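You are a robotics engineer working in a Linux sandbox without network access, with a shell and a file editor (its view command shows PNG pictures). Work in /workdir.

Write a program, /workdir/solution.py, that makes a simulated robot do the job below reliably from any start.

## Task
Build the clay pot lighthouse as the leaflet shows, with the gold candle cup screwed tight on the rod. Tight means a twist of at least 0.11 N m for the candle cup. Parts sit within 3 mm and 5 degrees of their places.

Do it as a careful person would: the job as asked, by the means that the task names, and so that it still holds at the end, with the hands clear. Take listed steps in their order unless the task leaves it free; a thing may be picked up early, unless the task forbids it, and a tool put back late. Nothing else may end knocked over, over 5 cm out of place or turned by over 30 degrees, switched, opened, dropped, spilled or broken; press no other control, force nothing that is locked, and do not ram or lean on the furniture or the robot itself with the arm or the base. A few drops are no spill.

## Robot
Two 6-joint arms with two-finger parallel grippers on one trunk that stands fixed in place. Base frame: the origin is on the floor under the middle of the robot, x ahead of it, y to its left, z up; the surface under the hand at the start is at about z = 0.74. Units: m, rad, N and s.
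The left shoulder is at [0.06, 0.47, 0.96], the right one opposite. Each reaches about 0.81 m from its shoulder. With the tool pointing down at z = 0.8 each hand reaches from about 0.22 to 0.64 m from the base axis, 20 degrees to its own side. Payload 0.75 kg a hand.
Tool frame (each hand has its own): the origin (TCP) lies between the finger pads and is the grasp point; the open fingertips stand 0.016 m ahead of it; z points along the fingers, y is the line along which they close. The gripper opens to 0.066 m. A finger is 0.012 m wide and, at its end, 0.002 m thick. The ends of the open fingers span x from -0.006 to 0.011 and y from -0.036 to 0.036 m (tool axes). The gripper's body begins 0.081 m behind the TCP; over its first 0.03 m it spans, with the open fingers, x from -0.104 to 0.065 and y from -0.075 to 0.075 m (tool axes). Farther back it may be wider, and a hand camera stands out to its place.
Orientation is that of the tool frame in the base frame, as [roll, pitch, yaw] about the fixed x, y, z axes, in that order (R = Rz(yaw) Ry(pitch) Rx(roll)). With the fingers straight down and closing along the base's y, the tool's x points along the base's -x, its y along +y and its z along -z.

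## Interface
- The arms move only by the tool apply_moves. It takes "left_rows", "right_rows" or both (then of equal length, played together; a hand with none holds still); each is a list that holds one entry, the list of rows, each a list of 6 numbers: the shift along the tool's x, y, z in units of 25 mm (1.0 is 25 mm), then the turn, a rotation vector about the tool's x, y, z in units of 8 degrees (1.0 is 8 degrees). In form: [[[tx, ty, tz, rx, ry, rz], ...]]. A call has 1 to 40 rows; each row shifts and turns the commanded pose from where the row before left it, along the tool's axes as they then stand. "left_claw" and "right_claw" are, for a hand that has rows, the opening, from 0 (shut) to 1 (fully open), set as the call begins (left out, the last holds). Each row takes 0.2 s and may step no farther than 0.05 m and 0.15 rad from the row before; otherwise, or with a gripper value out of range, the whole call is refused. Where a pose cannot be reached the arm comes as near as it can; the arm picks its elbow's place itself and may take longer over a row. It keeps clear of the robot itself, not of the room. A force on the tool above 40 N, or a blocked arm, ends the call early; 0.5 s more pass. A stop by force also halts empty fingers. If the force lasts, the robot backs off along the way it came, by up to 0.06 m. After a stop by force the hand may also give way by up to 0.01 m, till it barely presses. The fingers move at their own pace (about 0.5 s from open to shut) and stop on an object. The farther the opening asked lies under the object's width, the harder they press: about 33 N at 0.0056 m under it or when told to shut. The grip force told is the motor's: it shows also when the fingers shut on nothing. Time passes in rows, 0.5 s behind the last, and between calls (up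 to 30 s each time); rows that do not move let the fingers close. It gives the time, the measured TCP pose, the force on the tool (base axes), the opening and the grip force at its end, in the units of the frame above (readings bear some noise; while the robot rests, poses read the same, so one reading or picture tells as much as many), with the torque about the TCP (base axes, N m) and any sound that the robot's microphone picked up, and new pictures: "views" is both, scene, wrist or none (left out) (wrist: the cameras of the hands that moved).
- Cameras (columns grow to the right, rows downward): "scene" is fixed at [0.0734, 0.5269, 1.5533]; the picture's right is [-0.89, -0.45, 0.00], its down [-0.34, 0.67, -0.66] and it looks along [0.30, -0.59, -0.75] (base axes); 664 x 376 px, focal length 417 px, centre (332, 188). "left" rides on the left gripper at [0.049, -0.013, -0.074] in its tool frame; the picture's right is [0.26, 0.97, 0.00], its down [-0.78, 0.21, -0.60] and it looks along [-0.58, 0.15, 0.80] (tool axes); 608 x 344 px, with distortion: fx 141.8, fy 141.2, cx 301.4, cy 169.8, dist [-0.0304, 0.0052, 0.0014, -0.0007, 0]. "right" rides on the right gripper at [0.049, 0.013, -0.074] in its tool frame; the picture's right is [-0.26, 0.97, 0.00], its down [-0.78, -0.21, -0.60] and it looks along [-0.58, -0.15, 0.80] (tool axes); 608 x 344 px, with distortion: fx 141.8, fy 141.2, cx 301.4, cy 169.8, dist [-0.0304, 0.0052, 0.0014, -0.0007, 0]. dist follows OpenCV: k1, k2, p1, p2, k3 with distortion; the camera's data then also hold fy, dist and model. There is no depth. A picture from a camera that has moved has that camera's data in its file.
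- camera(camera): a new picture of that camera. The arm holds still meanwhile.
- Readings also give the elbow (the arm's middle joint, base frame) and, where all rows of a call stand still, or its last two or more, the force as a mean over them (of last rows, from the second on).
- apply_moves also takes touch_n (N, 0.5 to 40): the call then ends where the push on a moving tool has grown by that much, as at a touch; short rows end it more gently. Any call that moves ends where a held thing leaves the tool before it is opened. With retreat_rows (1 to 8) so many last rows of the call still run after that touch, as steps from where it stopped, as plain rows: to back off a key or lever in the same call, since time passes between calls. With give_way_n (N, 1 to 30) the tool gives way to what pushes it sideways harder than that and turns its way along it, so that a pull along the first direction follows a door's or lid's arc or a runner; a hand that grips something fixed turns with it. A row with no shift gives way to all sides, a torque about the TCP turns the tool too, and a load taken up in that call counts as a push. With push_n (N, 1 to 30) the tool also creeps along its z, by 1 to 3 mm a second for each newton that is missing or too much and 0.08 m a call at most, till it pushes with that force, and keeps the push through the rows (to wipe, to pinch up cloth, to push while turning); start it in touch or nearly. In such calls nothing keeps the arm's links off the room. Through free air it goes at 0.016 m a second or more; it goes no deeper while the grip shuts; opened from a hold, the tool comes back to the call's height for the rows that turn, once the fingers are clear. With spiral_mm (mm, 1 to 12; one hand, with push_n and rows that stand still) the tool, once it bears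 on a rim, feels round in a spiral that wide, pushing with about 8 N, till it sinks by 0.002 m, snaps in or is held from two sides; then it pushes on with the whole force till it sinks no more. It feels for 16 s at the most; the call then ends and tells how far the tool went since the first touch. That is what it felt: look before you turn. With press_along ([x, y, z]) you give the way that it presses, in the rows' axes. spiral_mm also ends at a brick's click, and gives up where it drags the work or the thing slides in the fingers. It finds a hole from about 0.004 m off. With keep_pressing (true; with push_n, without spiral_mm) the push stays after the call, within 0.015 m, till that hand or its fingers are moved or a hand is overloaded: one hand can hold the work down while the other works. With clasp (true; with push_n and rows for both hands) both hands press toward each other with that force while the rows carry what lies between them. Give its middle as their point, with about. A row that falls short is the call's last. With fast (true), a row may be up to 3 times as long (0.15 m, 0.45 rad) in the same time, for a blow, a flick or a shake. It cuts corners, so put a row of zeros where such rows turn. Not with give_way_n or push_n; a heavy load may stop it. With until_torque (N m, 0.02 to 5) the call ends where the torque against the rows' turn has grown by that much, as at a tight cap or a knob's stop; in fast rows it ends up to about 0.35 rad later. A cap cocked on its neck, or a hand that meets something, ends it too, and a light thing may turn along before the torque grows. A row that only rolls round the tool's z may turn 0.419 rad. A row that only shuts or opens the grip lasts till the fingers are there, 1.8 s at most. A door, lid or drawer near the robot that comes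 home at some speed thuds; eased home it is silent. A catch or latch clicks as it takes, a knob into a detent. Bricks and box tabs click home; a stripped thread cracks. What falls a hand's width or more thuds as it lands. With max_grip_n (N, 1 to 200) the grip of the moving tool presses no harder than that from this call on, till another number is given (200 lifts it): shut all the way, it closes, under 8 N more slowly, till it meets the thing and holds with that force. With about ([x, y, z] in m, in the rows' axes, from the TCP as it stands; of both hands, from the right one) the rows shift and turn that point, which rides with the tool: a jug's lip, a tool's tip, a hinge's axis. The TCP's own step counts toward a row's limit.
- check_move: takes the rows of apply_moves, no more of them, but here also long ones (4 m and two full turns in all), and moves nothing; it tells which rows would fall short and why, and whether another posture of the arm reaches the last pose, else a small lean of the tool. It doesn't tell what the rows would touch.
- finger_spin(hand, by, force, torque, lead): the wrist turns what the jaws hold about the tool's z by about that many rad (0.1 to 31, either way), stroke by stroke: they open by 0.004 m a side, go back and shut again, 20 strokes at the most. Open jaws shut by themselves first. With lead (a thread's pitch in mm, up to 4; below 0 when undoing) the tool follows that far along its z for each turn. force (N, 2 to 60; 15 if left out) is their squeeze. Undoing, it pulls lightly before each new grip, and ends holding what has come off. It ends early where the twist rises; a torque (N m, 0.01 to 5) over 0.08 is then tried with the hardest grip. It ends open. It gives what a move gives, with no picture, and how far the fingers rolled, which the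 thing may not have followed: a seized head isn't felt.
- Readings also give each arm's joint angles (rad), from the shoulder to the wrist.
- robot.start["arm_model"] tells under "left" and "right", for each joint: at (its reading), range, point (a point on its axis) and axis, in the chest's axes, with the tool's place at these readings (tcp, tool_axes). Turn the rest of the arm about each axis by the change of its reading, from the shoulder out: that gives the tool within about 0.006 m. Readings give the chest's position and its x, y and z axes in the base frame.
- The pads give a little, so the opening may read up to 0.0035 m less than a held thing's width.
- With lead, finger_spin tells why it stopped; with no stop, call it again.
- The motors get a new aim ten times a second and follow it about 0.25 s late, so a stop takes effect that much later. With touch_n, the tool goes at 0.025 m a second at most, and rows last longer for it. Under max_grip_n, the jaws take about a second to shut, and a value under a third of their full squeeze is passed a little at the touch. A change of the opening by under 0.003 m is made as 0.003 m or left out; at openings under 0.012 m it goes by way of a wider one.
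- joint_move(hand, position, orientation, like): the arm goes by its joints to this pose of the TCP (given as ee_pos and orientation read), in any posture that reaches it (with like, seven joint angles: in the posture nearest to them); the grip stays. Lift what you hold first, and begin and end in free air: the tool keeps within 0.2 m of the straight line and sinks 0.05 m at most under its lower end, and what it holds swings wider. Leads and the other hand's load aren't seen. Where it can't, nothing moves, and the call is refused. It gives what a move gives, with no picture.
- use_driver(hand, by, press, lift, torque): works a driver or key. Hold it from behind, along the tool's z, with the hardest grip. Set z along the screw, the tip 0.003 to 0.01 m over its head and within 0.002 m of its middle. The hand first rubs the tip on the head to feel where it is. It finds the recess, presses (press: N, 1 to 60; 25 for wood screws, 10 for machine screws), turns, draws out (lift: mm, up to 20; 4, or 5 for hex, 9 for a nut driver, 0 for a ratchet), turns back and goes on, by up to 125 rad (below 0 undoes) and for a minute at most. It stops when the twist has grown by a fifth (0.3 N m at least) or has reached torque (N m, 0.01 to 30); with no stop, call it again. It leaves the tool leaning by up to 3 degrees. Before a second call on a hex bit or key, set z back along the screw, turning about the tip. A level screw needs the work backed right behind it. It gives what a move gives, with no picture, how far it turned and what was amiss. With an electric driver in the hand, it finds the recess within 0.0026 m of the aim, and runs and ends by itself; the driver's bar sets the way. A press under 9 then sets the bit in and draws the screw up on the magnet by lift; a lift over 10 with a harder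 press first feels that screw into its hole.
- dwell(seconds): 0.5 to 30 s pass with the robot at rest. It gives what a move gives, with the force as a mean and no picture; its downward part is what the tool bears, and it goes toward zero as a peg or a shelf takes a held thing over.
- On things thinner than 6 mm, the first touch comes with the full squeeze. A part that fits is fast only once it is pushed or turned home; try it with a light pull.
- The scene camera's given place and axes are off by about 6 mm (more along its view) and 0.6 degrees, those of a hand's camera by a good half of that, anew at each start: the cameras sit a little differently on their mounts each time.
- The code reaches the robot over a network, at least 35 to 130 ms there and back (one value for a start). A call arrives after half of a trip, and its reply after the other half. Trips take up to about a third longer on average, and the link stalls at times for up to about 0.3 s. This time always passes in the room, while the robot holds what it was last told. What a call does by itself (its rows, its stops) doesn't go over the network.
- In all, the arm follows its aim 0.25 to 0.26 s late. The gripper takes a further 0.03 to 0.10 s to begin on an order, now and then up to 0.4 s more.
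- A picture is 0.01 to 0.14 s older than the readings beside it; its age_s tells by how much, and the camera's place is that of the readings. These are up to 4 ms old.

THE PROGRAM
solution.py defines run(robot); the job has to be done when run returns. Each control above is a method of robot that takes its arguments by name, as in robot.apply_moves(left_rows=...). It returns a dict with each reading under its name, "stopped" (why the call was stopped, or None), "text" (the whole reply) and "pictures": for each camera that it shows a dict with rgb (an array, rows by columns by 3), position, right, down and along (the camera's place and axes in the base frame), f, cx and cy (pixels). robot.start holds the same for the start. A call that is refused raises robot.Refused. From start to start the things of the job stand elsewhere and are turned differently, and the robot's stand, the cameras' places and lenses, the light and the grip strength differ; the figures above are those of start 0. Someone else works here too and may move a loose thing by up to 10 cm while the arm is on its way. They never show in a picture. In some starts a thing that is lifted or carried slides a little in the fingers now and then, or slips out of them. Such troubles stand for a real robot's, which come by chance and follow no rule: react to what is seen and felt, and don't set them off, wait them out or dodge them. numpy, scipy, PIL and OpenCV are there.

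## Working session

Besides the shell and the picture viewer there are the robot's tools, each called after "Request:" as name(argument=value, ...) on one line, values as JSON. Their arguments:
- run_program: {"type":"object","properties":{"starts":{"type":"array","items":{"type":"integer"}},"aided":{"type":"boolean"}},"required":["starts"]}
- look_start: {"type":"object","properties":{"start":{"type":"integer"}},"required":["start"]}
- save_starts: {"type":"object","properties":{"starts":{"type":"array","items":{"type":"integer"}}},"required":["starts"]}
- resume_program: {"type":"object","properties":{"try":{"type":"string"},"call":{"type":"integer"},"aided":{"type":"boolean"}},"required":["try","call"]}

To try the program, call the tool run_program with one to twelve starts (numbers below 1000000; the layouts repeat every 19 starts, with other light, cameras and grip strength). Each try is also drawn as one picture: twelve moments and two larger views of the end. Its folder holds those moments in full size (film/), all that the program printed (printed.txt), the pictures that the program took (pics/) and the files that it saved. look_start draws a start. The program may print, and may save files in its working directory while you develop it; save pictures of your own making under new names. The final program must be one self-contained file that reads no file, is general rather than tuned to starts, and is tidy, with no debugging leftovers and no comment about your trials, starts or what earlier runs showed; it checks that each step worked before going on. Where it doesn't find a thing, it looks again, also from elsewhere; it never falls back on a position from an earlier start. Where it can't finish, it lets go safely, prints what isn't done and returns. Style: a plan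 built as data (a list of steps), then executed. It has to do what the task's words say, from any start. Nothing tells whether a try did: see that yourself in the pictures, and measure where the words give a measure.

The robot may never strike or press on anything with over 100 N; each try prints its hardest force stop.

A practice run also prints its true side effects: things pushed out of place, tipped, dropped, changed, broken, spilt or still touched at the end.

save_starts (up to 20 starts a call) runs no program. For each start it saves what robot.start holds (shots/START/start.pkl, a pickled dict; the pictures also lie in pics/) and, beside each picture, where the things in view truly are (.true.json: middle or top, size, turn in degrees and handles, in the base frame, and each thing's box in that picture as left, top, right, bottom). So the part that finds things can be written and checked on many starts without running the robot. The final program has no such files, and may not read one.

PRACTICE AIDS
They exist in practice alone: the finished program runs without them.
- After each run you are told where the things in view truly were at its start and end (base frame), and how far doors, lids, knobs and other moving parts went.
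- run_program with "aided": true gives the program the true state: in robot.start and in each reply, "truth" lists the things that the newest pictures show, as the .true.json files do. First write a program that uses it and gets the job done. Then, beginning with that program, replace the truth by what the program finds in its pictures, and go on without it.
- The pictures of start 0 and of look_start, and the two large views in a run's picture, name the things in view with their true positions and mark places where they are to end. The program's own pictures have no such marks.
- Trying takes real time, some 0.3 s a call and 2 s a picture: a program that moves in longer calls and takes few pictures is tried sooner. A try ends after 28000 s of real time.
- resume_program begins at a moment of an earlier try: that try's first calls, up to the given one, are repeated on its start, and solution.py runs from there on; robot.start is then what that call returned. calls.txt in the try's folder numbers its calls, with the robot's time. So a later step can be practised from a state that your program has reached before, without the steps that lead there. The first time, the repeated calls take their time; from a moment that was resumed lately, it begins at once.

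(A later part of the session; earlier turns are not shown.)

View /workdir/tmp/see.png

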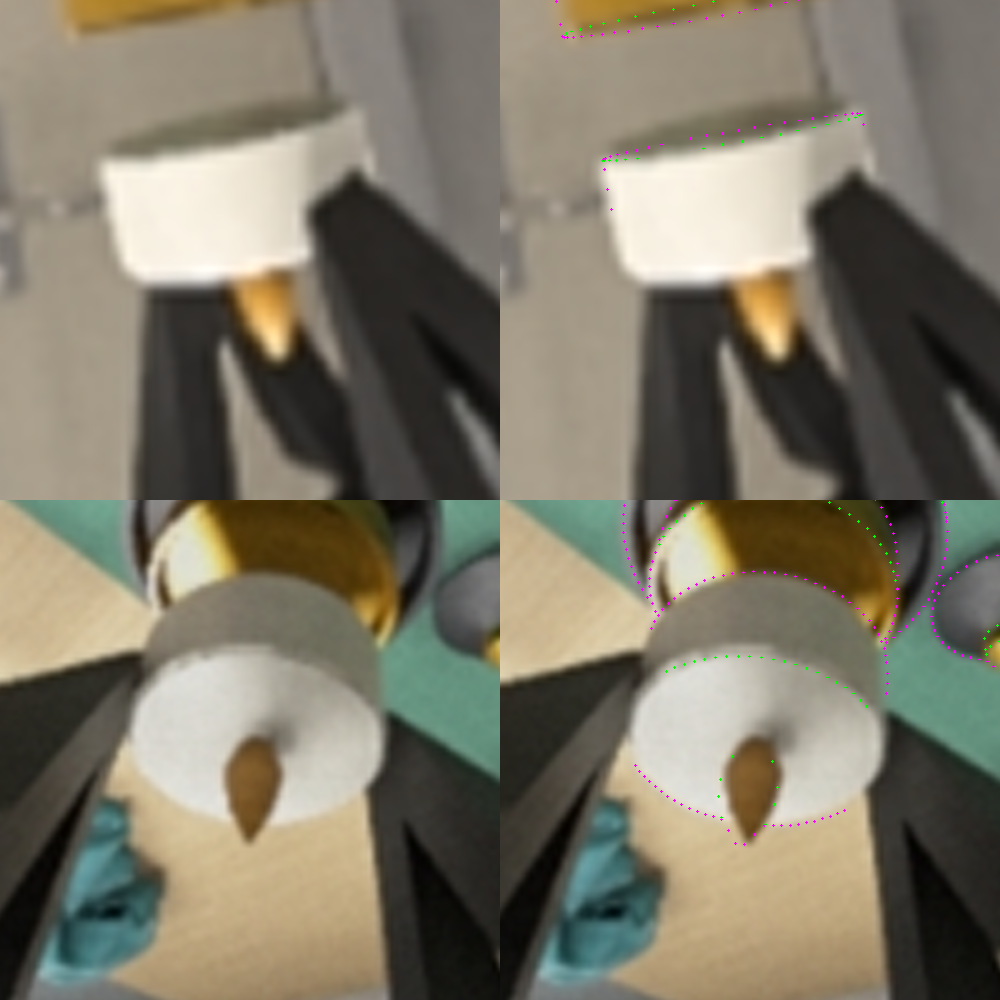

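```bash
cd /workdir && wc -l src/*.py && cat src/h_plan.py src/i_build.py src/j_run.py
```

```text
   114 src/a_geom.py
   108 src/b_parts.py
   145 src/c_arm.py
   249 src/d_view.py
   270 src/e_map.py
   230 src/e_search.py
   139 src/f_move.py
   122 src/g_room.py
   175 src/h_plan.py
   513 src/i_build.py
    43 src/j_run.py
  2108 total


# ---------------------------------------------------------------- choosing grasps and places

@dataclass
class Grip:
    """How a part is held: the fingertips' height over its foot and its width there, in mm, and the squeeze."""
    tip: float
    width: float
    force: float


GRIPS = {"base": Grip(110, 5.5, 30), "red": Grip(46, 49, 12), "white": Grip(34, 43, 12), "blue": Grip(27, 38.4, 12),
         "saucer": Grip(4.8, 58.6, 12), "cup": Grip(15, 42.3, 12), "candle": Grip(11.5, 37.2, 18),
         "tube": Grip(45, 50.3, 8), "roof": Grip(30, 16.4, 12)}
LEANS = np.array([0, 5, 10, 15, 20, 25, 30, 36]) * DEG
STEEP_LEANS = np.array([-10, 43, 50, 58, 66]) * DEG
PICK_TURNS = np.array([0, 15, -15, 30, -30, 50, -50, 70, -70, 90, -90, 115, -115]) * DEG
ALL_TURNS = np.arange(-180, 180, 12) * DEG
PLACE_TURNS = PICK_TURNS[:7]
RELEASE = 0.016
UPRIGHT_REACH = 0.55


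@dataclass
class Way:
    """An arm, its tool's pose in a part's frame, and the azimuth from which it comes."""
    score: float = -np.inf
    arm: Arm = None
    grasp: Pose = None
    azimuth: float = 0.0

    def tool(self, stand):
        return upright(stand.p, stand.axis) @ Pose(np.zeros(3), rot_z(self.azimuth)) @ self.grasp


def grasp_of(thing, lean):
    """The planned grasp, by the middle of the fingertips."""
    R = tool_axes(0, lean)
    return Pose(GRIPS[thing.name].tip * MM * UP - R @ FINGERTIPS, R)


def grasp_in_hand(thing):
    grasp = thing.pose.inverse()
    return Pose(np.zeros(3), rot_z(np.arctan2(grasp.R[0, 1], grasp.R[1, 1]))) @ grasp


def comfort(room, poses, width):
    """How well an arm does at the worst of these poses, by its room to spare and its joints' range."""
    worst = np.inf
    for pose in poses:
        q = room.arm.solve(pose)
        if q is None:
            return -np.inf
        about, floor = room.gaps(q, width)
        if about < 2.5 * MM or floor < 0.8 * MM:
            return -np.inf
        slack = np.minimum(q - JOINT_LOW, JOINT_HIGH - q).min()
        worst = min(worst, min(about / 0.012, 1) + np.sqrt(min(slack / 0.4, 1)) - 0.25 * abs(q[3]))
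    return worst


def best_way(room, grasp, stands, turns, width):
    ways = [Way(0, room.arm, grasp, room.arm.bearing(stands[0].p) + turn) for turn in turns]
    for way, turn in zip(ways, turns):
        way.score = comfort(room, map(way.tool, stands), width) - 0.1 * abs(turn)
    return max(ways, key=lambda way: way.score)


def headroom(thing, pose):
    """How far the hand has to rise from its grasp to be over a thing."""
    return pose(thing.shape.hull)[:, 2].max() - pose([0, 0, GRIPS[thing.name].tip * MM])[2]


def pick_stands(thing, pose):
    """A thing where it lies and where it is once lifted."""
    return [pose, pose.shifted(max(headroom(thing, pose) + 0.045, 0.07) * UP)]


class Planner:
    """Finds ways to take one thing up and to set it down."""

    def __init__(self, world, thing):
        self.world, self.thing = world, thing
        self.rooms = {arm.name: Room(world, arm, postures=[], skip=[thing]) for arm in world.arms}

    def picks(self, pose):
        tilted = angle(pose.axis, UP) > 25 * DEG
        leans = np.r_[LEANS, STEEP_LEANS] if tilted else LEANS
        ways, stands = [], pick_stands(self.thing, pose)
        for room, lean in itertools.product(self.rooms.values(), leans):
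            way = best_way(room, grasp_of(self.thing, lean), stands, ALL_TURNS if tilted else PICK_TURNS, FULL_OPENING)
            way.score -= 0.5 * abs(lean - 15 * DEG)
            ways += [way] * bool(np.isfinite(way.score))
        return ways

    def place(self, arm, grasp, stands):
        width = min(GRIPS[self.thing.name].width * MM + RELEASE, FULL_OPENING)
        return best_way(self.rooms[arm.name], grasp, stands, PLACE_TURNS, width)

    def transfer(self, picks, stands):
        """The best of the picks after which the thing can be taken through these stands, and its score."""
        best = (-np.inf, None)
        for pick in picks:
            scores = pick.score, self.place(pick.arm, pick.grasp, stands).score
            best = max(best, (0.6 * min(scores) + 0.2 * sum(scores), pick), key=lambda entry: entry[0])
        return best

    def free_spots(self, shunned=()):
        """Spots on the board with room for the thing and a hand, those that both arms reach best first."""
        world, radius = self.world, self.thing.shape.radius
        spots = board_grid(world, radius + 0.02, 0.02)
        room = np.full(len(spots), 0.06)
        for other in world.known():
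            if other is not self.thing and not other.holder:
                need = 0.09 if other is world.base else other.shape.radius + 0.02
                room = np.minimum(room, distances(spots, other.middle()) - radius - need)
        for p in shunned:
            room = np.minimum(room, distances(spots, p) - radius - 0.1)
        reach = np.max([distances(spots, arm.shoulder) for arm in world.arms], 0)
        order = [i for i in np.argsort(reach - 2 * room) if room[i] > 0]
        kept = []
        for i in order:
            if all(length(spots[i] - spot) > 0.035 for spot in kept):
                kept.append(spots[i])
        return kept

    def relay(self, picks, stands=None, shunned=()):
        """A pick and a spot to set the thing down on, from which it can be taken on through the stands."""
        best = (-np.inf, None, None)
        for spot in self.free_spots(shunned):
            onward = self.transfer(self.picks(upright(spot)), stands)[0] if stands else np.inf
            if onward > best[0]:
                score, pick = self.transfer(picks, pick_stands(self.thing, upright(spot)))
                best = max(best, (min(score, onward), pick, spot), key=lambda entry: entry[0])
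            if best[0] > 1.5:
                break
        return best


def board_grid(world, margin, step):
    """Points on the free stretch of the board, that far from its edges, the leaflet and the robot's stand."""
    xs = np.arange(margin - BOARD_HALF[0], LEAFLET_FOOT - margin, step)
    ys = np.arange(margin - BOARD_HALF[1], BOARD_HALF[1] - margin, step)
    points = world.board(np.array([(x, y, 0) for x in xs for y in ys]))
    return points[points[:, 0] > 0.225 + margin]


def crowding(world, sites):
    """For each loose part, by how much it lies too near these sites of the base."""
    return {thing: thing.shape.radius + 0.078 - distances(sites, thing.middle())
            for thing in world.known() if thing not in world.tower() and not thing.holder}


def choose_site(world):
    """A place near the base's own at which a hand reaches the rod's top from straight above."""
    sites = board_grid(world, 0.072, 0.008)
    reach = np.array([distances(sites, arm.shoulder) for arm in world.arms])
    cost = (14 * distances(sites, world.base.where().p) + 30 * np.maximum(reach.min(0) - 0.515, 0)
            + 15 * np.maximum(reach.max(0) - 0.61, 0))
    for lack in crowding(world, sites).values():
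        cost += 1.0 * (lack > -3 * MM) + 15 * np.clip(lack + 0.03, 0, 0.03)
    return sites[np.argmin(cost + 100 * (reach.min(0) > UPRIGHT_REACH - 0.012))]


def lookout(world, arm, target, postures):
    """Readings at which a hand's camera sees a point from the side, clear of the other arm's postures."""
    room, ahead = Room(world, arm, postures), np.array([-np.sin(44 * DEG), 0, np.cos(44 * DEG)])
    choices = itertools.product((0.19, 0.21, 0.235, 0.26, 0.3), (42, 35, 28, 20, 12), PLACE_TURNS[:5])
    for far, lean, turn in sorted(choices, key=lambda c: c[0] - 0.0015 * c[1] + 0.04 * abs(c[2])):
        R = tool_axes(arm.bearing(target) + turn, lean * DEG)
        q = arm.solve(Pose(target - R @ (arm.mount.p * [1, 0, 1] + far * ahead), R))
        if q is not None and room.gap(q) > 0.025:
            return q
    raise Halt("there is no place to watch from")


# ---------------------------------------------------------------- doing the steps

@dataclass
class Fit:
    """Where a part goes, in mm: its mouth has to pass the gate on the part that guides it, and its foot
    comes to rest at the seat over the base's foot. Play is how far it usually is off the axis then.
    A loose part has so much room there that the hand has to centre it."""
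    part: str
    guide: str
    gate: float
    mouth: float
    seat: float
    play: float
    loose: bool = False


# For each round of looking about: how far ahead and how far to their own sides the left and right hands go.
STATIONS = [((0.31, 0.28), (0.31, 0.10)), ((0.42, 0.30), (0.42, 0.10)),
            ((0.42, 0.10), (0.42, 0.36)), ((0.31, 0.10), (0.31, 0.36))]
PECKS = [np.zeros(3)] * 2 + [r * MM * heading(a + r) for r in (0.9, 1.7) for a in np.array([0, 2, 4, 1, 3, 5]) * np.pi / 3]
HOVER = 6 * MM
# How far a held part may swing in the fingers between two looks, and when it has met something.
SWAY, KNOCK = 1.2 * DEG, 4 * DEG
ROLL_RANGE = 2.66
# Twists as the wrist reads them, its own friction included: the cup bears on its seat, is tight, needs no more.
BITE_TWIST, TIGHT_TWIST, FULL_TWIST = 0.11, 0.165, 0.23


def has_slipped(thing):
    return thing.holder.width < (GRIPS[thing.name].width - 3) * MM * 0.7


class Builder:
    def __init__(self, robot):
        self.driver = Driver(robot)
        self.arms = self.driver.arms
        self.world = World(self.arms)
        self.things = self.world.things
        self.first_pictures = robot.start["pictures"]
        self.views, self.turned, self.tight = {}, 0.0, False

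    # Looking

    def look(self, arms, things=None):
        """Follows things in new pictures of these hands. Gives those that were seen."""
        pictures, seen = self.driver.pictures(arms), set()
        self.views = {}
        for arm in arms:
            for thing in self.world.held(arm):
                self.world.unsettle(thing, SWAY)
        for arm in arms:
            view = self.views[arm.name] = self.world.open_view(pictures[arm.name], arm)
            for thing in sorted(things or self.world.known(),
                                key=lambda t: (t.holder is not arm, angle(t.middle() - view.pose.p, view.pose.axis))):
                if track(self.world, view, thing):
                    seen.add(thing)
        return seen

    def visit(self, arm, ahead, aside):
        room = Room(self.world, arm)
        for height, lean in itertools.product((0.98, 1.03, 1.08), (ahead * 70 - 14, 22)):
            q = arm.solve(Pose(np.array([ahead, -aside * arm.sign, height]), tool_axes(0, lean * DEG)))
            if q is not None and room.gap(q) > 0.03:
                return self.travel(arm, q)

    def survey(self):
        """Finds every thing whose place isn't known, looking again from elsewhere and for any posture."""
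        for offset in (0, 0.05, -0.04):
            missing = [thing for thing in self.things.values() if thing.pose is None and not thing.built]
            if not missing:
                return
            shots = []
            for stations in STATIONS:
                for arm, (ahead, aside) in sorted(zip(self.arms, stations), key=lambda entry: -entry[1][1]):
                    self.visit(arm, ahead + offset / 2, aside + offset)
                pictures = self.driver.pictures(self.arms)
                shots += [(arm, pictures[arm.name], [(a.q, a.width) for a in self.arms]) for arm in self.arms]
            if self.world.board is None:
                for arm in self.arms:
                    calibrate_mount(arm, [self.first_pictures[arm.name]] + [shot[1] for shot in shots if shot[0] is arm])
            map_out(self.world, shots)
            for thing in missing:
                thing.upset |= thing.pose is None and offset != 0
        missing = [thing.name for thing in self.things.values() if thing.pose is None]
        if missing:
            raise Halt("nowhere in sight: " + ", ".join(missing))

    def lose(self, thing, reason, upset=True):
        self.world.forget(thing)
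        thing.upset |= upset
        raise Halt(f"the {thing.name} {reason}")

    # Moving

    def travel(self, arm, goal, **options):
        q = arm.solve(goal) if isinstance(goal, Pose) else goal
        route = None if q is None else Room(self.world, arm).route(q)
        if route is None:
            raise Halt(f"the {arm.name} arm finds no way")
        self.driver.sweep(arm, route, 0.07 if self.world.held(arm) else 0.11, **options)

    def park(self, arm):
        pose = Pose(np.array([0.33, -0.36 * arm.sign, 1.02]), tool_axes(0, 8 * DEG))
        if length(arm.true_pose().p - pose.p) > 0.03:
            self.travel(arm, pose)

    def withdraw(self, arm):
        """Draws open fingers back from what stands between them."""
        pose = arm.true_pose()
        back = -pose.axis * 0.05
        for way in (back, back - 0.02 * heading(arm.bearing(pose.p)), back / 2):
            if arm.solve(pose.shifted(way)) is not None:
                return self.driver.glide(arm, pose.shifted(way), claw=FULL_OPENING)

    def close_in(self, arm, goal, sideways=1 * MM, upways=1.2 * MM):
        self.driver.glide(arm, goal, 0.006)
        self.driver.trim(arm, arm.true_pose()(FINGERTIPS), goal(FINGERTIPS), sideways, upways)

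    # Taking up and setting down

    def approach(self, thing, way):
        """Brings the open hand over a thing. Tells whether it still lies as it did when the way was chosen."""
        arm, planned = way.arm, thing.pose
        self.park(self.world.other(arm))
        self.travel(arm, way.tool(pick_stands(thing, planned)[1]), claw=FULL_OPENING)
        seen = thing in self.look([arm])
        if not seen or thing.upset or self.world.on_edge(thing.shape, thing.middle()):
            seen = refind(self.world, self.views[arm.name], thing) or seen
        if not seen:
            self.lose(thing, "is not where it was", upset=False)
        return self.still_suits(thing, way, planned)

    def still_suits(self, thing, way, planned):
        room = Room(self.world, way.arm, skip=[thing])
        return (length(thing.pose.p - planned.p) < 0.03 and angle(thing.pose.axis, planned.axis) < 12 * DEG
                and np.isfinite(comfort(room, [way.tool(thing.pose)], FULL_OPENING)))

    def pick(self, thing, way):
        """Takes a thing up. Tells whether it did; if not, the thing needs another way."""
        if not self.approach(thing, way):
            return False
        arm, grip, planned = way.arm, GRIPS[thing.name], thing.pose
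        for rise in (headroom(thing, planned) + 0.012, 0):
            before = thing.pose
            self.close_in(arm, way.tool(thing.pose).shifted(rise * UP), upways=(3 if rise else 1.2) * MM)
            self.look([arm], None if rise else [thing])
            nudged = not rise and length(thing.pose.p - before.p) > 5 * MM
            if thing.missed or nudged or not self.still_suits(thing, way, planned):
< truncated lines 339-441 >
..."
        for _ in range(8):
            planner = Planner(self.world, thing)
            if thing.holder:
                if np.isfinite(planner.place(thing.holder, grasp_in_hand(thing), stands()).score):
                    return
            else:
                score, pick = planner.transfer(planner.picks(thing.pose), stands())
                if score > 0.9:
                    self.pick(thing, pick)
                    continue
            self.put_aside(thing, stands())
        raise Halt(f"the {thing.name} could not be taken up")

    # The steps

    def site(self):
        """Puts the base where a hand can turn the cup from straight above."""
        world, base = self.world, self.world.base
        if len(world.tower()) > 1:
            return
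        for _ in range(8):
            if not base.holder and min(distances(base.pose.p, arm.shoulder) for arm in self.arms) < UPRIGHT_REACH:
                return
            for thing in world.known():
                if thing.holder and thing is not base:
                    self.put_aside(thing)
            site = choose_site(world)
            crowd = [thing for thing, lack in crowding(world, site).items() if lack > 0]
            if crowd and not base.holder:
                self.put_aside(crowd[0], shunned=[site])
            else:
                self.fetch(base, lambda: pick_stands(base, upright(site)))
                self.set_down(base, site)
        raise Halt("the base finds no place")

    def watch(self, arm, target, postures):
        """Brings a hand's camera beside the tower, clear of the other arm's postures."""
        before = self.world.base.pose.p
        self.travel(arm, lookout(self.world, arm, target, postures))
        if not self.look([arm]) & set(self.world.tower()):
            self.lose(self.world.base, "is not in sight", upset=False)
        if length(self.world.base.pose.p - before) > 0.015:
            raise Halt("the tower has moved")

    def mount(self, fit):
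        world, thing, guide = self.world, self.things[fit.part], self.things[fit.guide]
        if thing.built or self.has_fallen_home(fit):
            return

        def stands():
            return [upright(world.base.point(fit.seat * MM)), upright(np.r_[world.base.pose.p[:2], world.top() + 0.028])]

        self.fetch(thing, stands)
        arm, watcher = thing.holder, world.other(thing.holder)
        azimuth = self.placing(thing, stands())
        postures = [arm.solve(self.carrying(thing, stand.p, azimuth)) for stand in stands()]
        self.travel(arm, postures[1])
        self.watch(watcher, guide.point((fit.gate - fit.mouth / 2) * MM), postures)
        self.check_hold(thing, [watcher])
        self.enter(thing, fit, azimuth)
        if fit.loose:
            self.centre(thing, fit)
        else:
            with contextlib.suppress(Halt):
                self.lower(thing, self.aim_point(fit, fit.seat * MM), azimuth)
        self.release(thing)
        self.withdraw(arm)
        if not self.is_seated(fit, watcher):
            raise Halt(f"the {thing.name} does not sit at its place")

    def aim_point(self, fit, height):
        """The point at a height on which a part is aimed: on its guide's axis, or near it toward the rod's."""
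        on_rod, on_guide = self.world.base.point(height), self.things[fit.guide].point(fit.gate * MM)
        return np.r_[on_guide[:2] + (on_rod - on_guide)[:2] * (0.7 if fit.loose else 0), on_rod[2]]

    def enter(self, thing, fit, azimuth):
        """Gets the mouth of a held part past its gate: aims by both cameras, dips, and aims anew where it is blocked."""
        arm, driver, world = thing.holder, self.driver, self.world
        near = [thing] + world.tower()

        def gate():
            return self.aim_point(fit, self.things[fit.guide].point(fit.gate * MM)[2] - world.base.pose.p[2])

        def mouth():
            return thing.point(fit.mouth * MM)

        def fall():
            way = arm.point_jacobian(mouth())[:, 1]
            return way / -way[2]

        depth = min(5 * MM, 0.55 * (gate()[2] - world.base.point((fit.seat + fit.mouth) * MM)[2]))
        for hover in (0.02, 0.008):
            if mouth()[2] > gate()[2] + hover + 3 * MM:
                driver.glide(arm, self.carrying(thing, gate() + (hover - fit.mouth * MM) * UP, azimuth), 0.005)
                if hover > 0.01:
                    self.check_hold(thing, [world.other(arm)], near)
        for peck in PECKS:
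            driver.relax(arm)
            for looks in range(3):
                self.check_hold(thing, [world.other(arm)], near)
                height = mouth()[2] - gate()[2]
                goal = gate() + peck - fall() * (height if 3 * MM < height < 10 * MM else HOVER)
                if angle(thing.where().axis, UP) > 3.5 * DEG:
                    driver.glide(arm, self.carrying(thing, goal - fit.mouth * MM * UP, azimuth), 0.003)
                elif length(goal - mouth()) < 0.5 * fit.play * MM + looks * 0.15 * MM:
                    break
                driver.trim(arm, mouth(), goal, 0.5 * fit.play * MM, 2.5 * MM)
            if driver.dip(arm, mouth, gate()[2] - depth, gate()[2] + 2.5 * MM):
                self.check_hold(thing, [world.other(arm)], near)
                if mouth()[2] < gate()[2] - depth + 1 * MM:
                    return
            driver.trim(arm, mouth(), mouth() - fall() * (gate()[2] + HOVER - mouth()[2]), 2 * MM, 2 * MM)
            world.loosen(world.tower(), np.array([1, 1, 0]) * MM)
            world.unsettle(thing, KNOCK)
        raise Halt(f"the {thing.name} does not go onto the {fit.guide}")

    def centre(self, thing, fit):
        """Brings a held part onto the rod's axis, just over its seat."""
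        arm = thing.holder
        for tries in range(6):
            goal = self.world.base.point((fit.seat + 1.5) * MM)
            error = goal - thing.point(0)
            if length(error[:2]) < (0.8 + 0.15 * tries) * MM and error[2] > -2.5 * MM:
                return
            self.driver.trim(arm, thing.point(0), goal, 0.6 * MM, 1.3 * MM)
            self.check_hold(thing, [self.world.other(arm)], [thing] + self.world.tower())

    def is_seated(self, fit, watcher):
        """Looks from the side whether a part sits level at its place, and counts it to the tower if so."""
        world, thing = self.world, self.things[fit.part]
        world.loosen(world.tower(), np.array([1.5, 1.5, 0]) * MM)
        for part in world.tower()[1:]:
            world.loosen([part], np.array([0.3, 0.3, 0.1]) * MM, 0.2 * DEG)
        world.put(thing, upright(world.base.point(fit.seat * MM)), spread(np.array([2.5, 2.5, 1]) * MM, 0.7 * DEG))
        thing.seat = fit.seat * MM
        self.look([world.other(watcher)], world.tower())
        thing.upset = thing not in self.look([watcher], world.tower())
        off = thing.middle() - world.base.point(fit.seat * MM + thing.shape.height / 2)
        if thing.upset or length(off[:2]) > (2.2 if fit.loose else 5) * MM or abs(off[2]) > 3 * MM:
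            thing.seat = None
            return False
        world.tie(thing, fit.seat * MM, fit.play * MM)
        return True

    def has_fallen_home(self, fit):
        """Looks from both sides whether a part that was lost over the tower sits at its place."""
        world, thing = self.world, self.things[fit.part]
        pose = thing.pose
        if thing.holder or not thing.upset or not world.on_tower(thing, pose):
            return False
        for watcher in self.arms:
            self.park(world.other(watcher))
            self.watch(watcher, world.base.point(fit.seat * MM), None)
            if self.is_seated(fit, watcher):
                return True
        thing.upset = True
        world.lay(thing, pose, 0.01)
        return False

    def centre_on(self, arm, cup, height):
        """Brings the axis about which the open hand rolls onto that of the cup, its fingertips to a height."""
        for _ in range(5):
            if not self.look(self.arms, self.world.tower()):
                self.lose(self.world.base, "is not in sight", upset=False)
            goal, flange = np.r_[cup.pose.p[:2], self.world.base.pose.p[2] + height], arm.flange()
            tip = flange(FINGERTIPS * UP)
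            if angle(flange.axis, -UP) > 1.5 * DEG:
                upend = Pose(goal, swing(flange.axis, -UP)) @ Pose(-tip, np.eye(3))
                self.driver.glide(arm, upend @ arm.true_pose(), 0.003)
                tip = arm.flange()(FINGERTIPS * UP)
            elif length((goal - tip)[:2]) < 1.2 * MM and abs((goal - tip)[2]) < 2.5 * MM:
                return
            self.driver.trim(arm, tip, goal, 0.7 * MM, 1.5 * MM)

    def stroke(self, arm, cup, height):
        """Grips the cup and turns it clockwise as far as the wrist goes. Once the cup bites, the hand presses
        more and more, so that the base keeps its hold on the board. Tells whether the cup is tight."""
        driver, world = self.driver, self.world
        driver.roll(arm, -ROLL_RANGE)
        self.centre_on(arm, cup, height)
        driver.relax(arm)
        driver.claw(arm, 0, max_grip_n=25)
        if abs(arm.width - GRIPS["cup"].width * MM) > 3 * MM:
            raise Halt("the fingers missed the cup")
        command, roll, twists, bites = arm.command(), -ROLL_RANGE, [0, 0, 0], 0
        while (roll < ROLL_RANGE - 0.1 and bites < 14 and np.mean(twists[-2:]) < FULL_TWIST
               and arm.flange()(FINGERTIPS * UP)[2] > world.base.pose.p[2] + height - 5 * MM):
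            bites += twists[-1] > BITE_TWIST
            roll += 0.14 if twists[-1] > BITE_TWIST else 0.28
            driver.play(arm, [np.r_[command[:5] + np.eye(5)[1] * (0.015 + 0.003 * bites), arm.sign * roll]])
            twists.append(arm.twist)
        self.turned += roll + ROLL_RANGE
        driver.relax(arm)
        driver.claw(arm, FULL_OPENING)
        world.loosen([cup], np.array([0.1, 0.1, 1]) * MM, 0.1 * DEG)
        world.loosen(world.tower(), np.array([2, 2, 0]) * MM)
        self.look(self.arms, world.tower())
        return np.mean(twists[-2:]) >= FULL_TWIST or bites >= 8 and np.mean(twists[-4:]) > TIGHT_TWIST

    def screw(self, fit):
        if self.tight:
            return
        world, cup = self.world, self.things[fit.part]
        arm = min(self.arms, key=lambda arm: distances(cup.pose.p, arm.shoulder))
        way = Way(0, arm, grasp_of(cup, 0), arm.bearing(cup.pose.p))
        self.park(world.other(arm))
        self.travel(arm, way.tool(upright(cup.pose.p + 0.035 * UP)), claw=FULL_OPENING)
        q = arm.solve(way.tool(upright(world.base.point(fit.seat * MM))))
        self.watch(world.other(arm), cup.pose.p, [np.r_[q[:5], roll] for roll in np.linspace(-3, 3, 13)])
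        self.look([arm], world.tower())
        self.close_in(arm, way.tool(upright(cup.pose.p)), 2 * MM, 2 * MM)
        for _ in range(14):
            if self.stroke(arm, cup, (fit.seat + 16.5) * MM) and (
                    self.turned > 5 * 2 * np.pi or cup.pose.p[2] < world.base.point((fit.seat + 2.5) * MM)[2]):
                break
        else:
            raise Halt("the cup does not get tight")
        world.tie(cup, fit.seat * MM, fit.play * MM)
        self.withdraw(arm)
        self.tight = True

    def finish(self):
        for arm in self.arms:
            self.park(arm)

    def recover(self, halt):
        """Gets both hands into free air after a step has halted, and looks for what is missing nearby."""
        world = self.world
        for arm in self.arms:
            if arm.adrift:
                self.driver.anchor(arm)
            for thing in world.held(arm):
                pose = thing.where()
                if has_slipped(thing) or "left the tool" in str(halt):
                    world.forget(thing)
                    thing.upset, arm.burden = True, 0.0
                    if world.on_tower(thing, pose):
                        world.lay(thing, pose, 0.01)
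                elif world.on_tower(thing, pose):
                    self.lift_off(thing)
            if not world.held(arm):
                self.driver.relax(arm)
                self.driver.claw(arm, FULL_OPENING)
                if world.base.pose is None or Room(world, arm).gap(arm.q) < 0.03:
                    self.withdraw(arm)
        missing = [thing for thing in self.things.values() if thing.pose is None and thing.upset]
        if missing and world.board is not None:
            self.look(self.arms)
            for thing in missing:
                if not any(refind(world, view, thing, FAIR_MARK + 0.25) for view in self.views.values()):
                    world.forget(thing)

    def give_up(self):
        """Sets down what the hands hold and draws them back, as far as that can be done."""
        for arm in self.arms:
                for thing in self.world.held(arm):
                    self.put_aside(thing)
                self.park(arm)


# ---------------------------------------------------------------- the plan

ROD_TOP = 161.5
PLAN = [
    ("find the parts", Builder.survey),
    ("set up the base", Builder.site),
    ("put on the red pot", Builder.mount, Fit("red", "base", ROD_TOP, 52.5, 20, 0.9)),
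    ("put on the white pot", Builder.mount, Fit("white", "base", ROD_TOP, 44.5, 68, 0.9)),
    ("put on the blue pot", Builder.mount, Fit("blue", "base", ROD_TOP, 36.5, 108, 0.9)),
    ("put on the saucer", Builder.mount, Fit("saucer", "base", ROD_TOP, 0, 148, 0.7)),
    ("start the cup on the rod", Builder.mount, Fit("cup", "base", ROD_TOP, 0, 158, 0.6)),
    ("screw the cup tight", Builder.screw, Fit("cup", "base", ROD_TOP, 0, 152, 0.3)),
    ("put the candle in the cup", Builder.mount, Fit("candle", "cup", 23.3, 0, 168.5, 0.9)),
    ("put the tube over the candle", Builder.mount, Fit("tube", "cup", 23.3, 0, 152, 1.2)),
    ("put the roof on the tube", Builder.mount, Fit("roof", "tube", 61.2, 0, 205.7, 1.5, loose=True)),
    ("draw the hands back", Builder.finish),
]
ATTEMPTS = 6


def run(robot):
    """Works through the plan. After a halt it begins anew; a step that is done already passes at once."""
    builder, halts, halt = Builder(robot), Counter(), None
    pending = PLAN
    while max(halts.values(), default=0) < ATTEMPTS:
        try:
            if halt:
                builder.recover(halt)
            for number, (_, action, *arguments) in enumerate(PLAN):
                pending = PLAN[number:]
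                action(builder, *arguments)
            print("The lighthouse is built.")
            return
        except Exception as trouble:
            halt = trouble
            halts[pending[0][0]] += 1
            print(f"Could not {pending[0][0]}: {halt}")
        builder.recover(halt)
    builder.give_up()
    print("Not done:", "; ".join(step[0] for step in pending))
```

```bash
cd /workdir && cat src/a_geom.py src/b_parts.py src/c_arm.py
```

```text
"""Builds the clay pot lighthouse with two arms and their hand cameras."""
import contextlib
import itertools
from collections import Counter
from dataclasses import dataclass

import cv2
import numpy as np
from scipy.sparse.csgraph import dijkstra
from scipy.spatial.distance import cdist
from scipy.spatial.transform import Rotation

MM = 1e-3
DEG = np.pi / 180
UP = np.array([0.0, 0.0, 1.0])


# ---------------------------------------------------------------- geometry

def unit(v):
    return v / np.maximum(np.linalg.norm(v, axis=-1, keepdims=True), 1e-12)


def length(v):
    return float(np.linalg.norm(v))


def distances(points, p):
    """How far points lie from another as seen from above."""
    return np.linalg.norm((points - p)[..., :2], axis=-1)


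def rot(w):
    return cv2.Rodrigues(np.asarray(w, float))[0]


def rotvec(R):
    return Rotation.from_matrix(R).as_rotvec()


def rot_y(a):
    c, s = np.cos(a), np.sin(a)
    return np.array([[c, 0, s], [0, 1, 0], [-s, 0, c]])


def rot_z(a):
    c, s = np.cos(a), np.sin(a)
    return np.array([[c, -s, 0], [s, c, 0], [0, 0, 1]])


def skew(v):
    return np.array([[0, -v[2], v[1]], [v[2], 0, -v[0]], [-v[1], v[0], 0]])


def angle(a, b):
    return float(np.arccos(np.clip(unit(a) @ unit(b), -1, 1)))


def swing(a, b):
    """The shortest rotation that turns direction a into direction b."""
    return rot(unit(np.cross(a, b)) * angle(a, b))


def across(axis):
    """Two unit vectors square to the axis and to each other."""
    u = unit(np.cross(axis, [0, 1.0, 0] if abs(axis[1]) < 0.9 else [1.0, 0, 0]))
    return u, np.cross(axis, u)


def heading(azimuth):
    return np.array([np.cos(azimuth), np.sin(azimuth), 0.0])


def tool_axes(azimuth, lean):
    """Tool pointing down, leaning ahead along the azimuth, its camera trailing."""
    return rot_z(azimuth) @ rot_y(-lean) @ np.diag([-1.0, 1.0, -1.0])


@dataclass
class Pose:
    p: np.ndarray
    R: np.ndarray

    def __call__(self, points):
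        return np.asarray(points) @ self.R.T + self.p

    def __matmul__(self, other):
        return Pose(self(other.p), self.R @ other.R)

    def inverse(self):
        return Pose(-self.R.T @ self.p, self.R.T)

    def shifted(self, d):
        return Pose(self.p + d, self.R)

    def nudged(self, twist):
        return Pose(self.p + twist[:3], rot(twist[3:6]) @ self.R)

    def to(self, other):
        """The twist that leads from this pose to the other."""
        return np.r_[other.p - self.p, rotvec(other.R @ self.R.T)]

    @property
    def axis(self):
        return self.R[:, 2]


def upright(p, axis=UP):
    return Pose(np.array(p, float), swing(UP, axis) if axis @ UP > -0.999 else rot_y(np.pi))


def carry_over(lever):
    """Turns a twist about one point into the same twist about a point that lever away."""
    return np.block([[np.eye(3), -skew(lever)], [np.zeros((3, 3)), np.eye(3)]])


# ---------------------------------------------------------------- the parts

def circles(rings, count):
    return np.array([r * heading(a) + z * UP for r, z in rings for a in np.arange(count) * 2 * np.pi / count])


class Shape:
    """A solid of revolution, given by its profile (radius, height) in mm. Its plain corners
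    show no edge; its posts (radius, from, to) are cylinders that enclose it."""

    def __init__(self, paint, profile, plain=(), posts=None):
        self.paint = paint
        self.profile = np.array(profile, float) * MM
        self.radius, self.height = self.profile.max(0)
        self.posts = np.array(posts) * MM if posts else [(self.radius, 0, self.height)]
        self.hull = circles([(radius, z) for radius, *ends in self.posts for z in ends], 12)
        self.rings = [i for i, (r, _) in enumerate(profile)
                      if r > 0 and i not in plain and profile.index(profile[i]) == i]
        # The corners of the convex body without a thin rod, and the tilts at which it can lie on a side.
        solid = np.array([point for point in profile if point[0] > 3.2], np.float32)
        corners = cv2.convexHull(solid)[:, 0] * MM
        self.body = circles(corners, 20)
        self.side_tilts = [np.arctan2(dz, dr) for dr, dz in np.roll(corners, -1, 0) - corners if dz > 6 * MM]

    def hides(self, pose, points, eye, skin=0.4 * MM):
        """Which of the lines from the points to the eye run through the surface."""
        far = np.linalg.norm(eye - points, axis=1)[:, None]
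        way, start = (eye - points) / far, points - pose.p
        z, dz = (start @ pose.axis)[:, None], (way @ pose.axis)[:, None]
        ss = (start * start).sum(1)[:, None] - z * z
        sw = (start * way).sum(1)[:, None] - z * dz
        ww = 1 - dz * dz
        (r0, z0), (r1, z1) = self.profile[:-1].T, self.profile[1:].T
        flat = abs(z1 - z0) < 1e-5
        t = (z0[flat] - z) / np.where(abs(dz) < 1e-9, 1e-9, dz)
        rr = ss + 2 * t * sw + t * t * ww
        hit = ((t > skin) & (t < far) & ((rr - r0[flat] ** 2) * (rr - r1[flat] ** 2) < 0)).any(1)
        r0, z0, r1, z1 = r0[~flat], z0[~flat], r1[~flat], z1[~flat]
        slope = (r1 - r0) / (z1 - z0)
        r = r0 + slope * (z - z0)
        a, b, c = ww - (slope * dz) ** 2, sw - r * slope * dz, ss - r * r
        a = np.where(abs(a) < 1e-9, 1e-9, a)
        disc = b * b - a * c
        for sign in (-1, 1):
            t = (sign * np.sqrt(np.maximum(disc, 0)) - b) / a
            h = z + t * dz
            hit |= ((disc > 1e-9 * abs(a)) & (t > skin) & (t < far) & ((h - z0) * (h - z1) < 0)).any(1)
        return hit

    def outline(self, pose, eye, step):
        """Points and tangents of the rings and side lines that show from the eye,
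        and for each the side on which it borders the background (0: on neither)."""
        axis, e = pose.axis, eye - pose.p
        ez = e @ axis
        off = max(length(e - ez * axis), 1e-6)
        u = unit(e - ez * axis) if off > 1e-5 else across(axis)[0]
        v = np.cross(axis, u)
        points, tangents = [], []
        for r, z in self.profile[self.rings]:
            n = int(np.clip(2 * np.pi * r / step, 8, 140))
            a = (np.arange(n)[:, None] + 0.5) * 2 * np.pi / n
            points.append(pose.p + z * axis + r * (np.cos(a) * u + np.sin(a) * v))
            tangents.append(np.cos(a) * v - np.sin(a) * u)
        for (r0, z0), (r1, z1) in zip(self.profile[:-1], self.profile[1:]):
            if z1 - z0 < 1.5 * MM:
                continue
            slope = (r1 - r0) / (z1 - z0)
            c = (r0 + slope * (ez - z0)) / off
            if abs(c) < 0.98:
                n = int(np.clip((z1 - z0) * off / length(e) / step, 1, 50))
                t = (np.arange(n)[:, None] + 0.5) / n
                for sign in (1, -1):
                    out = c * u + sign * np.sqrt(1 - c * c) * v
                    points.append(pose.p + (z0 + t * (z1 - z0)) * axis + (r0 + t * (r1 - r0)) * out)
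                    tangents.append(np.tile(unit(axis + slope * out), (n, 1)))
        points, tangents = np.vstack(points), np.vstack(tangents)
        shown = ~self.hides(pose, points, eye)
        points, tangents = points[shown], tangents[shown]
        ray = unit(points - eye)
        side = unit(np.cross(ray, tangents)) * 0.2 * step
        behind = points + 0.2 * ray
        covered = self.hides(pose, np.vstack([behind + side, behind - side]), eye).reshape(2, -1)
        return points, tangents, covered[1].astype(int) - covered[0].astype(int)


def pot(paint, foot, collar, shoulder, top, height):
    return Shape(paint, [(0, 0), (foot, 0), (collar, 11.3), (shoulder, 11.3), (top, height), (4, height),
                         (4, height - 3), (0, height - 3)], plain=(3, 6))


SHAPES = {
    "base": Shape("white", [(0, 0), (59.3, 0), (57.4, 19), (2.95, 19), (2.95, 161.7), (0, 161.7)], plain=(3,),
                  posts=[(60, 0, 20), (6, 20, 162)]),
    "red": pot("red", 32.4, 32.8, 31.4, 22.7, 56.1),
    "white": pot("white", 28.8, 29.4, 26.7, 19.3, 48),
    "blue": pot("blue", 25.5, 25.9, 23.3, 16, 40.2),
    "saucer": Shape("dark", [(3.5, 0), (29.9, 0), (29.9, 11.7), (28, 11.7), (28, 3), (3.5, 3), (3.5, 0)],
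                    plain=(0, 3, 4)),
    "cup": Shape("yellow", [(0, 0), (12, 0), (12, 13), (21.45, 13), (21.45, 23.3), (20.1, 23.3), (20.1, 16.5), (0, 16.5)],
                 plain=(2, 5, 6)),
    "candle": Shape("white", [(0, 0), (19, 0), (19, 16.8), (2.1, 16.8), (4.1, 20.9), (3.9, 26.8), (0, 33.3)],
                    plain=(3, 4, 5), posts=[(19, 0, 17), (4, 17, 33)]),
    "tube": Shape("yellow", [(23.4, 0), (25.45, 0), (25.45, 61.2), (23.4, 61.2), (23.4, 0)], plain=(0, 3)),
    "roof": Shape("dark", [(0, 0), (20, 0), (20, 9.8), (30.2, 9.8), (4.2, 26.2), (8.5, 28.2), (8.5, 38.2), (4.5, 42),
                           (0, 42)], plain=(2, 4, 7), posts=[(30, 0, 14), (20, 14, 21), (9, 21, 42)]),
}


# ---------------------------------------------------------------- the arms

ELBOW_OFFSET, UPPER_ARM, FOREARM, HAND = 0.0596, 0.3, 0.3, 0.2
JOINT_LOW = np.array([-3.0, -1.7, 0.36, -1.6, 0.28, -2.95])
JOINT_HIGH = np.array([3.0, 1.18, 2.95, 1.6, 2.12, 2.95])
JOINT_PACE = np.array([1.5, 1.5, 1.2, 1, 1, 0.8])
FULL_OPENING = 0.066
FINGERTIPS = np.array([2.5, 0, 16]) * MM
# How far the arm may differ from its readings: joint zeros, place and tilt of the
# shoulder, place and tilt of the tool, sag of shoulder, elbow and wrist.
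FLAW_SIGMA = np.array([0.02, 0.015, 0.02, 0.05, 0.035, 0.04, 0.004, 0.004, 0.003, 0.006, 0.006,
                       0.001, 0.001, 0.001, 0.004, 0.004, 0.01, 0.01, 0.01])
# Straight edges of a finger: (x, outward from the pad, z) of both ends, in the tool's frame.
FINGER_EDGES = np.array([[(-1.61, 0.14, 15), (-23.91, 6.19, -48)], [(-1.5, 0, 16.17), (7.5, 0, 16.6)],
                         [(8.76, 2.88, 15), (16.52, 18.05, -22)]]) * MM
FINGER_HULLS = [np.array(h) * MM for h in (
    [(-2, 0, 16.5), (8.5, 0, 16.5), (-2, 2.5, 16.5), (8.5, 2.5, 16.5),
     (-27, 6, -56), (26, 6, -56), (-27, 32, -56), (24, 32, -56)],
    [(-27, 6, -52), (-27, 34, -52), (24, 5, -38), (24, 28, -38), (34, 6, -52), (34, 32, -52),
     (34, 6, -60), (34, 34, -60), (-27, 6, -81), (-27, 36, -81), (24, 6, -81), (24, 36, -81)])]
HAND_HULLS = [np.array(list(itertools.product(*box))) * MM for box in (
    [(-104, 65), (-75, 75), (-81, -125)], [(-40, 60), (-40, 40), (-125, -240)])]


class Halt(Exception):
    """A step cannot go on as it is."""


def read_pose(reply, name):
    return Pose(np.array(reply[name + "_ee_pos"], float),
                Rotation.from_euler("xyz", reply[name + "_orientation"]).as_matrix())


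def joint_line(start, end, step):
    n = int(np.max(abs(end - start) * JOINT_PACE) / step) + 1
    return [start + (end - start) * (k + 1) / n for k in range(n)]


class Arm:
    """Kinematics of one arm, as read and as calibrated, and what it was last told."""

    def __init__(self, name, start):
        self.name = name
        self.sign = 1 if name == "right" else -1
        self.shoulder = np.array(start["chest position"]) + start["arm_model"][name]["point"][1]
        self.flaws = np.zeros(len(FLAW_SIGMA))
        self.aim, self.adrift = read_pose(start, name), False
        self.slack = self.burden = 0.0
        self.take(start)
        self.mount = self.aim.inverse() @ camera_pose(start["pictures"][name])

    def take(self, reply):
        self.q = self.inverse(read_pose(reply, self.name))
        self.joints = list(reply[self.name + "_joint angles"])
        self.width = reply[self.name + "_width"]
        self.twist = reply[self.name + "_moment"][2]

    def command(self):
        return self.inverse(self.aim)

    def lag(self, q, way):
        """By how much each joint trails its command while it goes that way (0: while it is relaxed).
        The shoulder's slack is this arm's own share, its burden what a heavy load adds when raised."""
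        upper, fore, hand = np.sin([q[1] + 0.2, q[1] + q[2], q[1] + q[2] + q[4]])
        reach = (upper + fore) / 2 + hand / 6
        shoulder = 0.025 - 0.049 * reach + self.slack + self.burden * (0.7 - 0.3 * way[1])
        droop = np.array([0, shoulder, 0, 0, -0.02 * hand, 0])
        friction = np.array([0.003, 0.013 + 0.009 * reach, 0.011, 0.004, 0.005, 0.004])
        return droop + way * friction

    def chain(self, q):
        """Elbow, wrist and tool as the motors tell them."""
        R = rot_z(self.sign * q[0]) @ rot_y(q[1])
        elbow = self.shoulder + R @ [ELBOW_OFFSET, 0, UPPER_ARM]
        R = R @ rot_y(q[2])
        wrist = elbow + FOREARM * R[:, 2]
        R = R @ rot_z(self.sign * q[3]) @ rot_y(q[4]) @ rot_z(self.sign * q[5])
        return elbow, wrist, Pose(wrist + HAND * R[:, 2], R)

    def forward(self, q):
        return self.chain(q)[2]

    def inverse(self, pose):
        """Joint angles for a pose as read; beyond reach, those of the stretched arm."""
        w = pose.p - HAND * pose.axis - self.shoulder
        upper, kink = np.hypot(ELBOW_OFFSET, UPPER_ARM), np.arctan2(ELBOW_OFFSET, UPPER_ARM)
        bend = np.arccos(np.clip((w @ w - upper ** 2 - FOREARM ** 2) / (2 * upper * FOREARM), -1, 1))
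        pan = np.arctan2(w[1], w[0])
        lift = (np.arctan2(np.hypot(w[0], w[1]), w[2]) - kink
                - np.arctan2(FOREARM * np.sin(bend), upper + FOREARM * np.cos(bend)))
        M = (rot_z(pan) @ rot_y(lift + bend + kink)).T @ pose.R
        return np.array([self.sign * pan, lift, bend + kink, self.sign * np.arctan2(M[1, 2], M[0, 2]),
                         np.arccos(np.clip(M[2, 2], -1, 1)), self.sign * np.arctan2(M[2, 1], -M[2, 0])])

    def true_pose(self, q=None, flaws=None):
        """Where the tool is at these readings, by the calibration."""
        q = self.q if q is None else q
        f = self.flaws if flaws is None else flaws
        fore = q[1] + q[2]
        sag = f[16:19] * np.sin([q[1], fore, fore + q[4]])
        tool = self.forward(q + f[:6] + [0, sag[0], sag[1], 0, sag[2], 0])
        tilt = rot([f[9], f[10], 0])
        stand = Pose(self.shoulder + f[6:9] - tilt @ self.shoulder, tilt)
        return stand @ tool @ Pose(f[11:14], rot([f[14], f[15], 0]))

    def flange(self):
        """The tool's frame about whose z the wrist truly rolls."""
        return self.true_pose(flaws=np.r_[self.flaws[:11], np.zeros(5), self.flaws[16:]])

    def point_jacobian(self, point):
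        """How the joints move a point of the room that rides with the hand."""
        local = self.true_pose().inverse()(point)
        return np.array([(self.true_pose(self.q + d)(local) - point) / 1e-5 for d in np.eye(6) * 1e-5]).T

    def flaw_jacobian(self, q=None):
        here = self.true_pose(q)
        return np.array([here.to(self.true_pose(q, self.flaws + d)) / 1e-5
                         for d in np.eye(len(self.flaws)) * 1e-5]).T

    def solve(self, pose):
        """The readings at which the tool truly has this pose, or None."""
        plain = self.inverse(pose)
        if np.any((plain < JOINT_LOW - 0.16) | (plain > JOINT_HIGH + 0.16)):
            return None
        q = plain - self.flaws[:6]
        for _ in range(4):
            q = q + plain - self.inverse(self.true_pose(q))
        fits = np.all((q > JOINT_LOW) & (q < JOINT_HIGH))
        return q if fits and length(self.true_pose(q).p - pose.p) < 0.2 * MM else None

    def bearing(self, p):
        return float(np.arctan2(p[1] - self.shoulder[1], p[0] - self.shoulder[0]))

    def finger_hulls(self, width=None):
        half = [0, (self.width if width is None else width) / 2, 0]
        return [(hull + half) * [1, side, 1] for side in (1, -1) for hull in FINGER_HULLS]

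    def body_hulls(self):
        """Corners of boxes around the hand and the links, in the base frame."""
        elbow, wrist, _ = self.chain(self.q)
        cube = np.array(list(itertools.product((-0.04, 0.04), repeat=3)))
        links = [np.vstack([a + cube, b + cube]) for a, b in ((self.shoulder, elbow), (elbow, wrist))]
        return [self.true_pose()(hull) for hull in HAND_HULLS] + links
```

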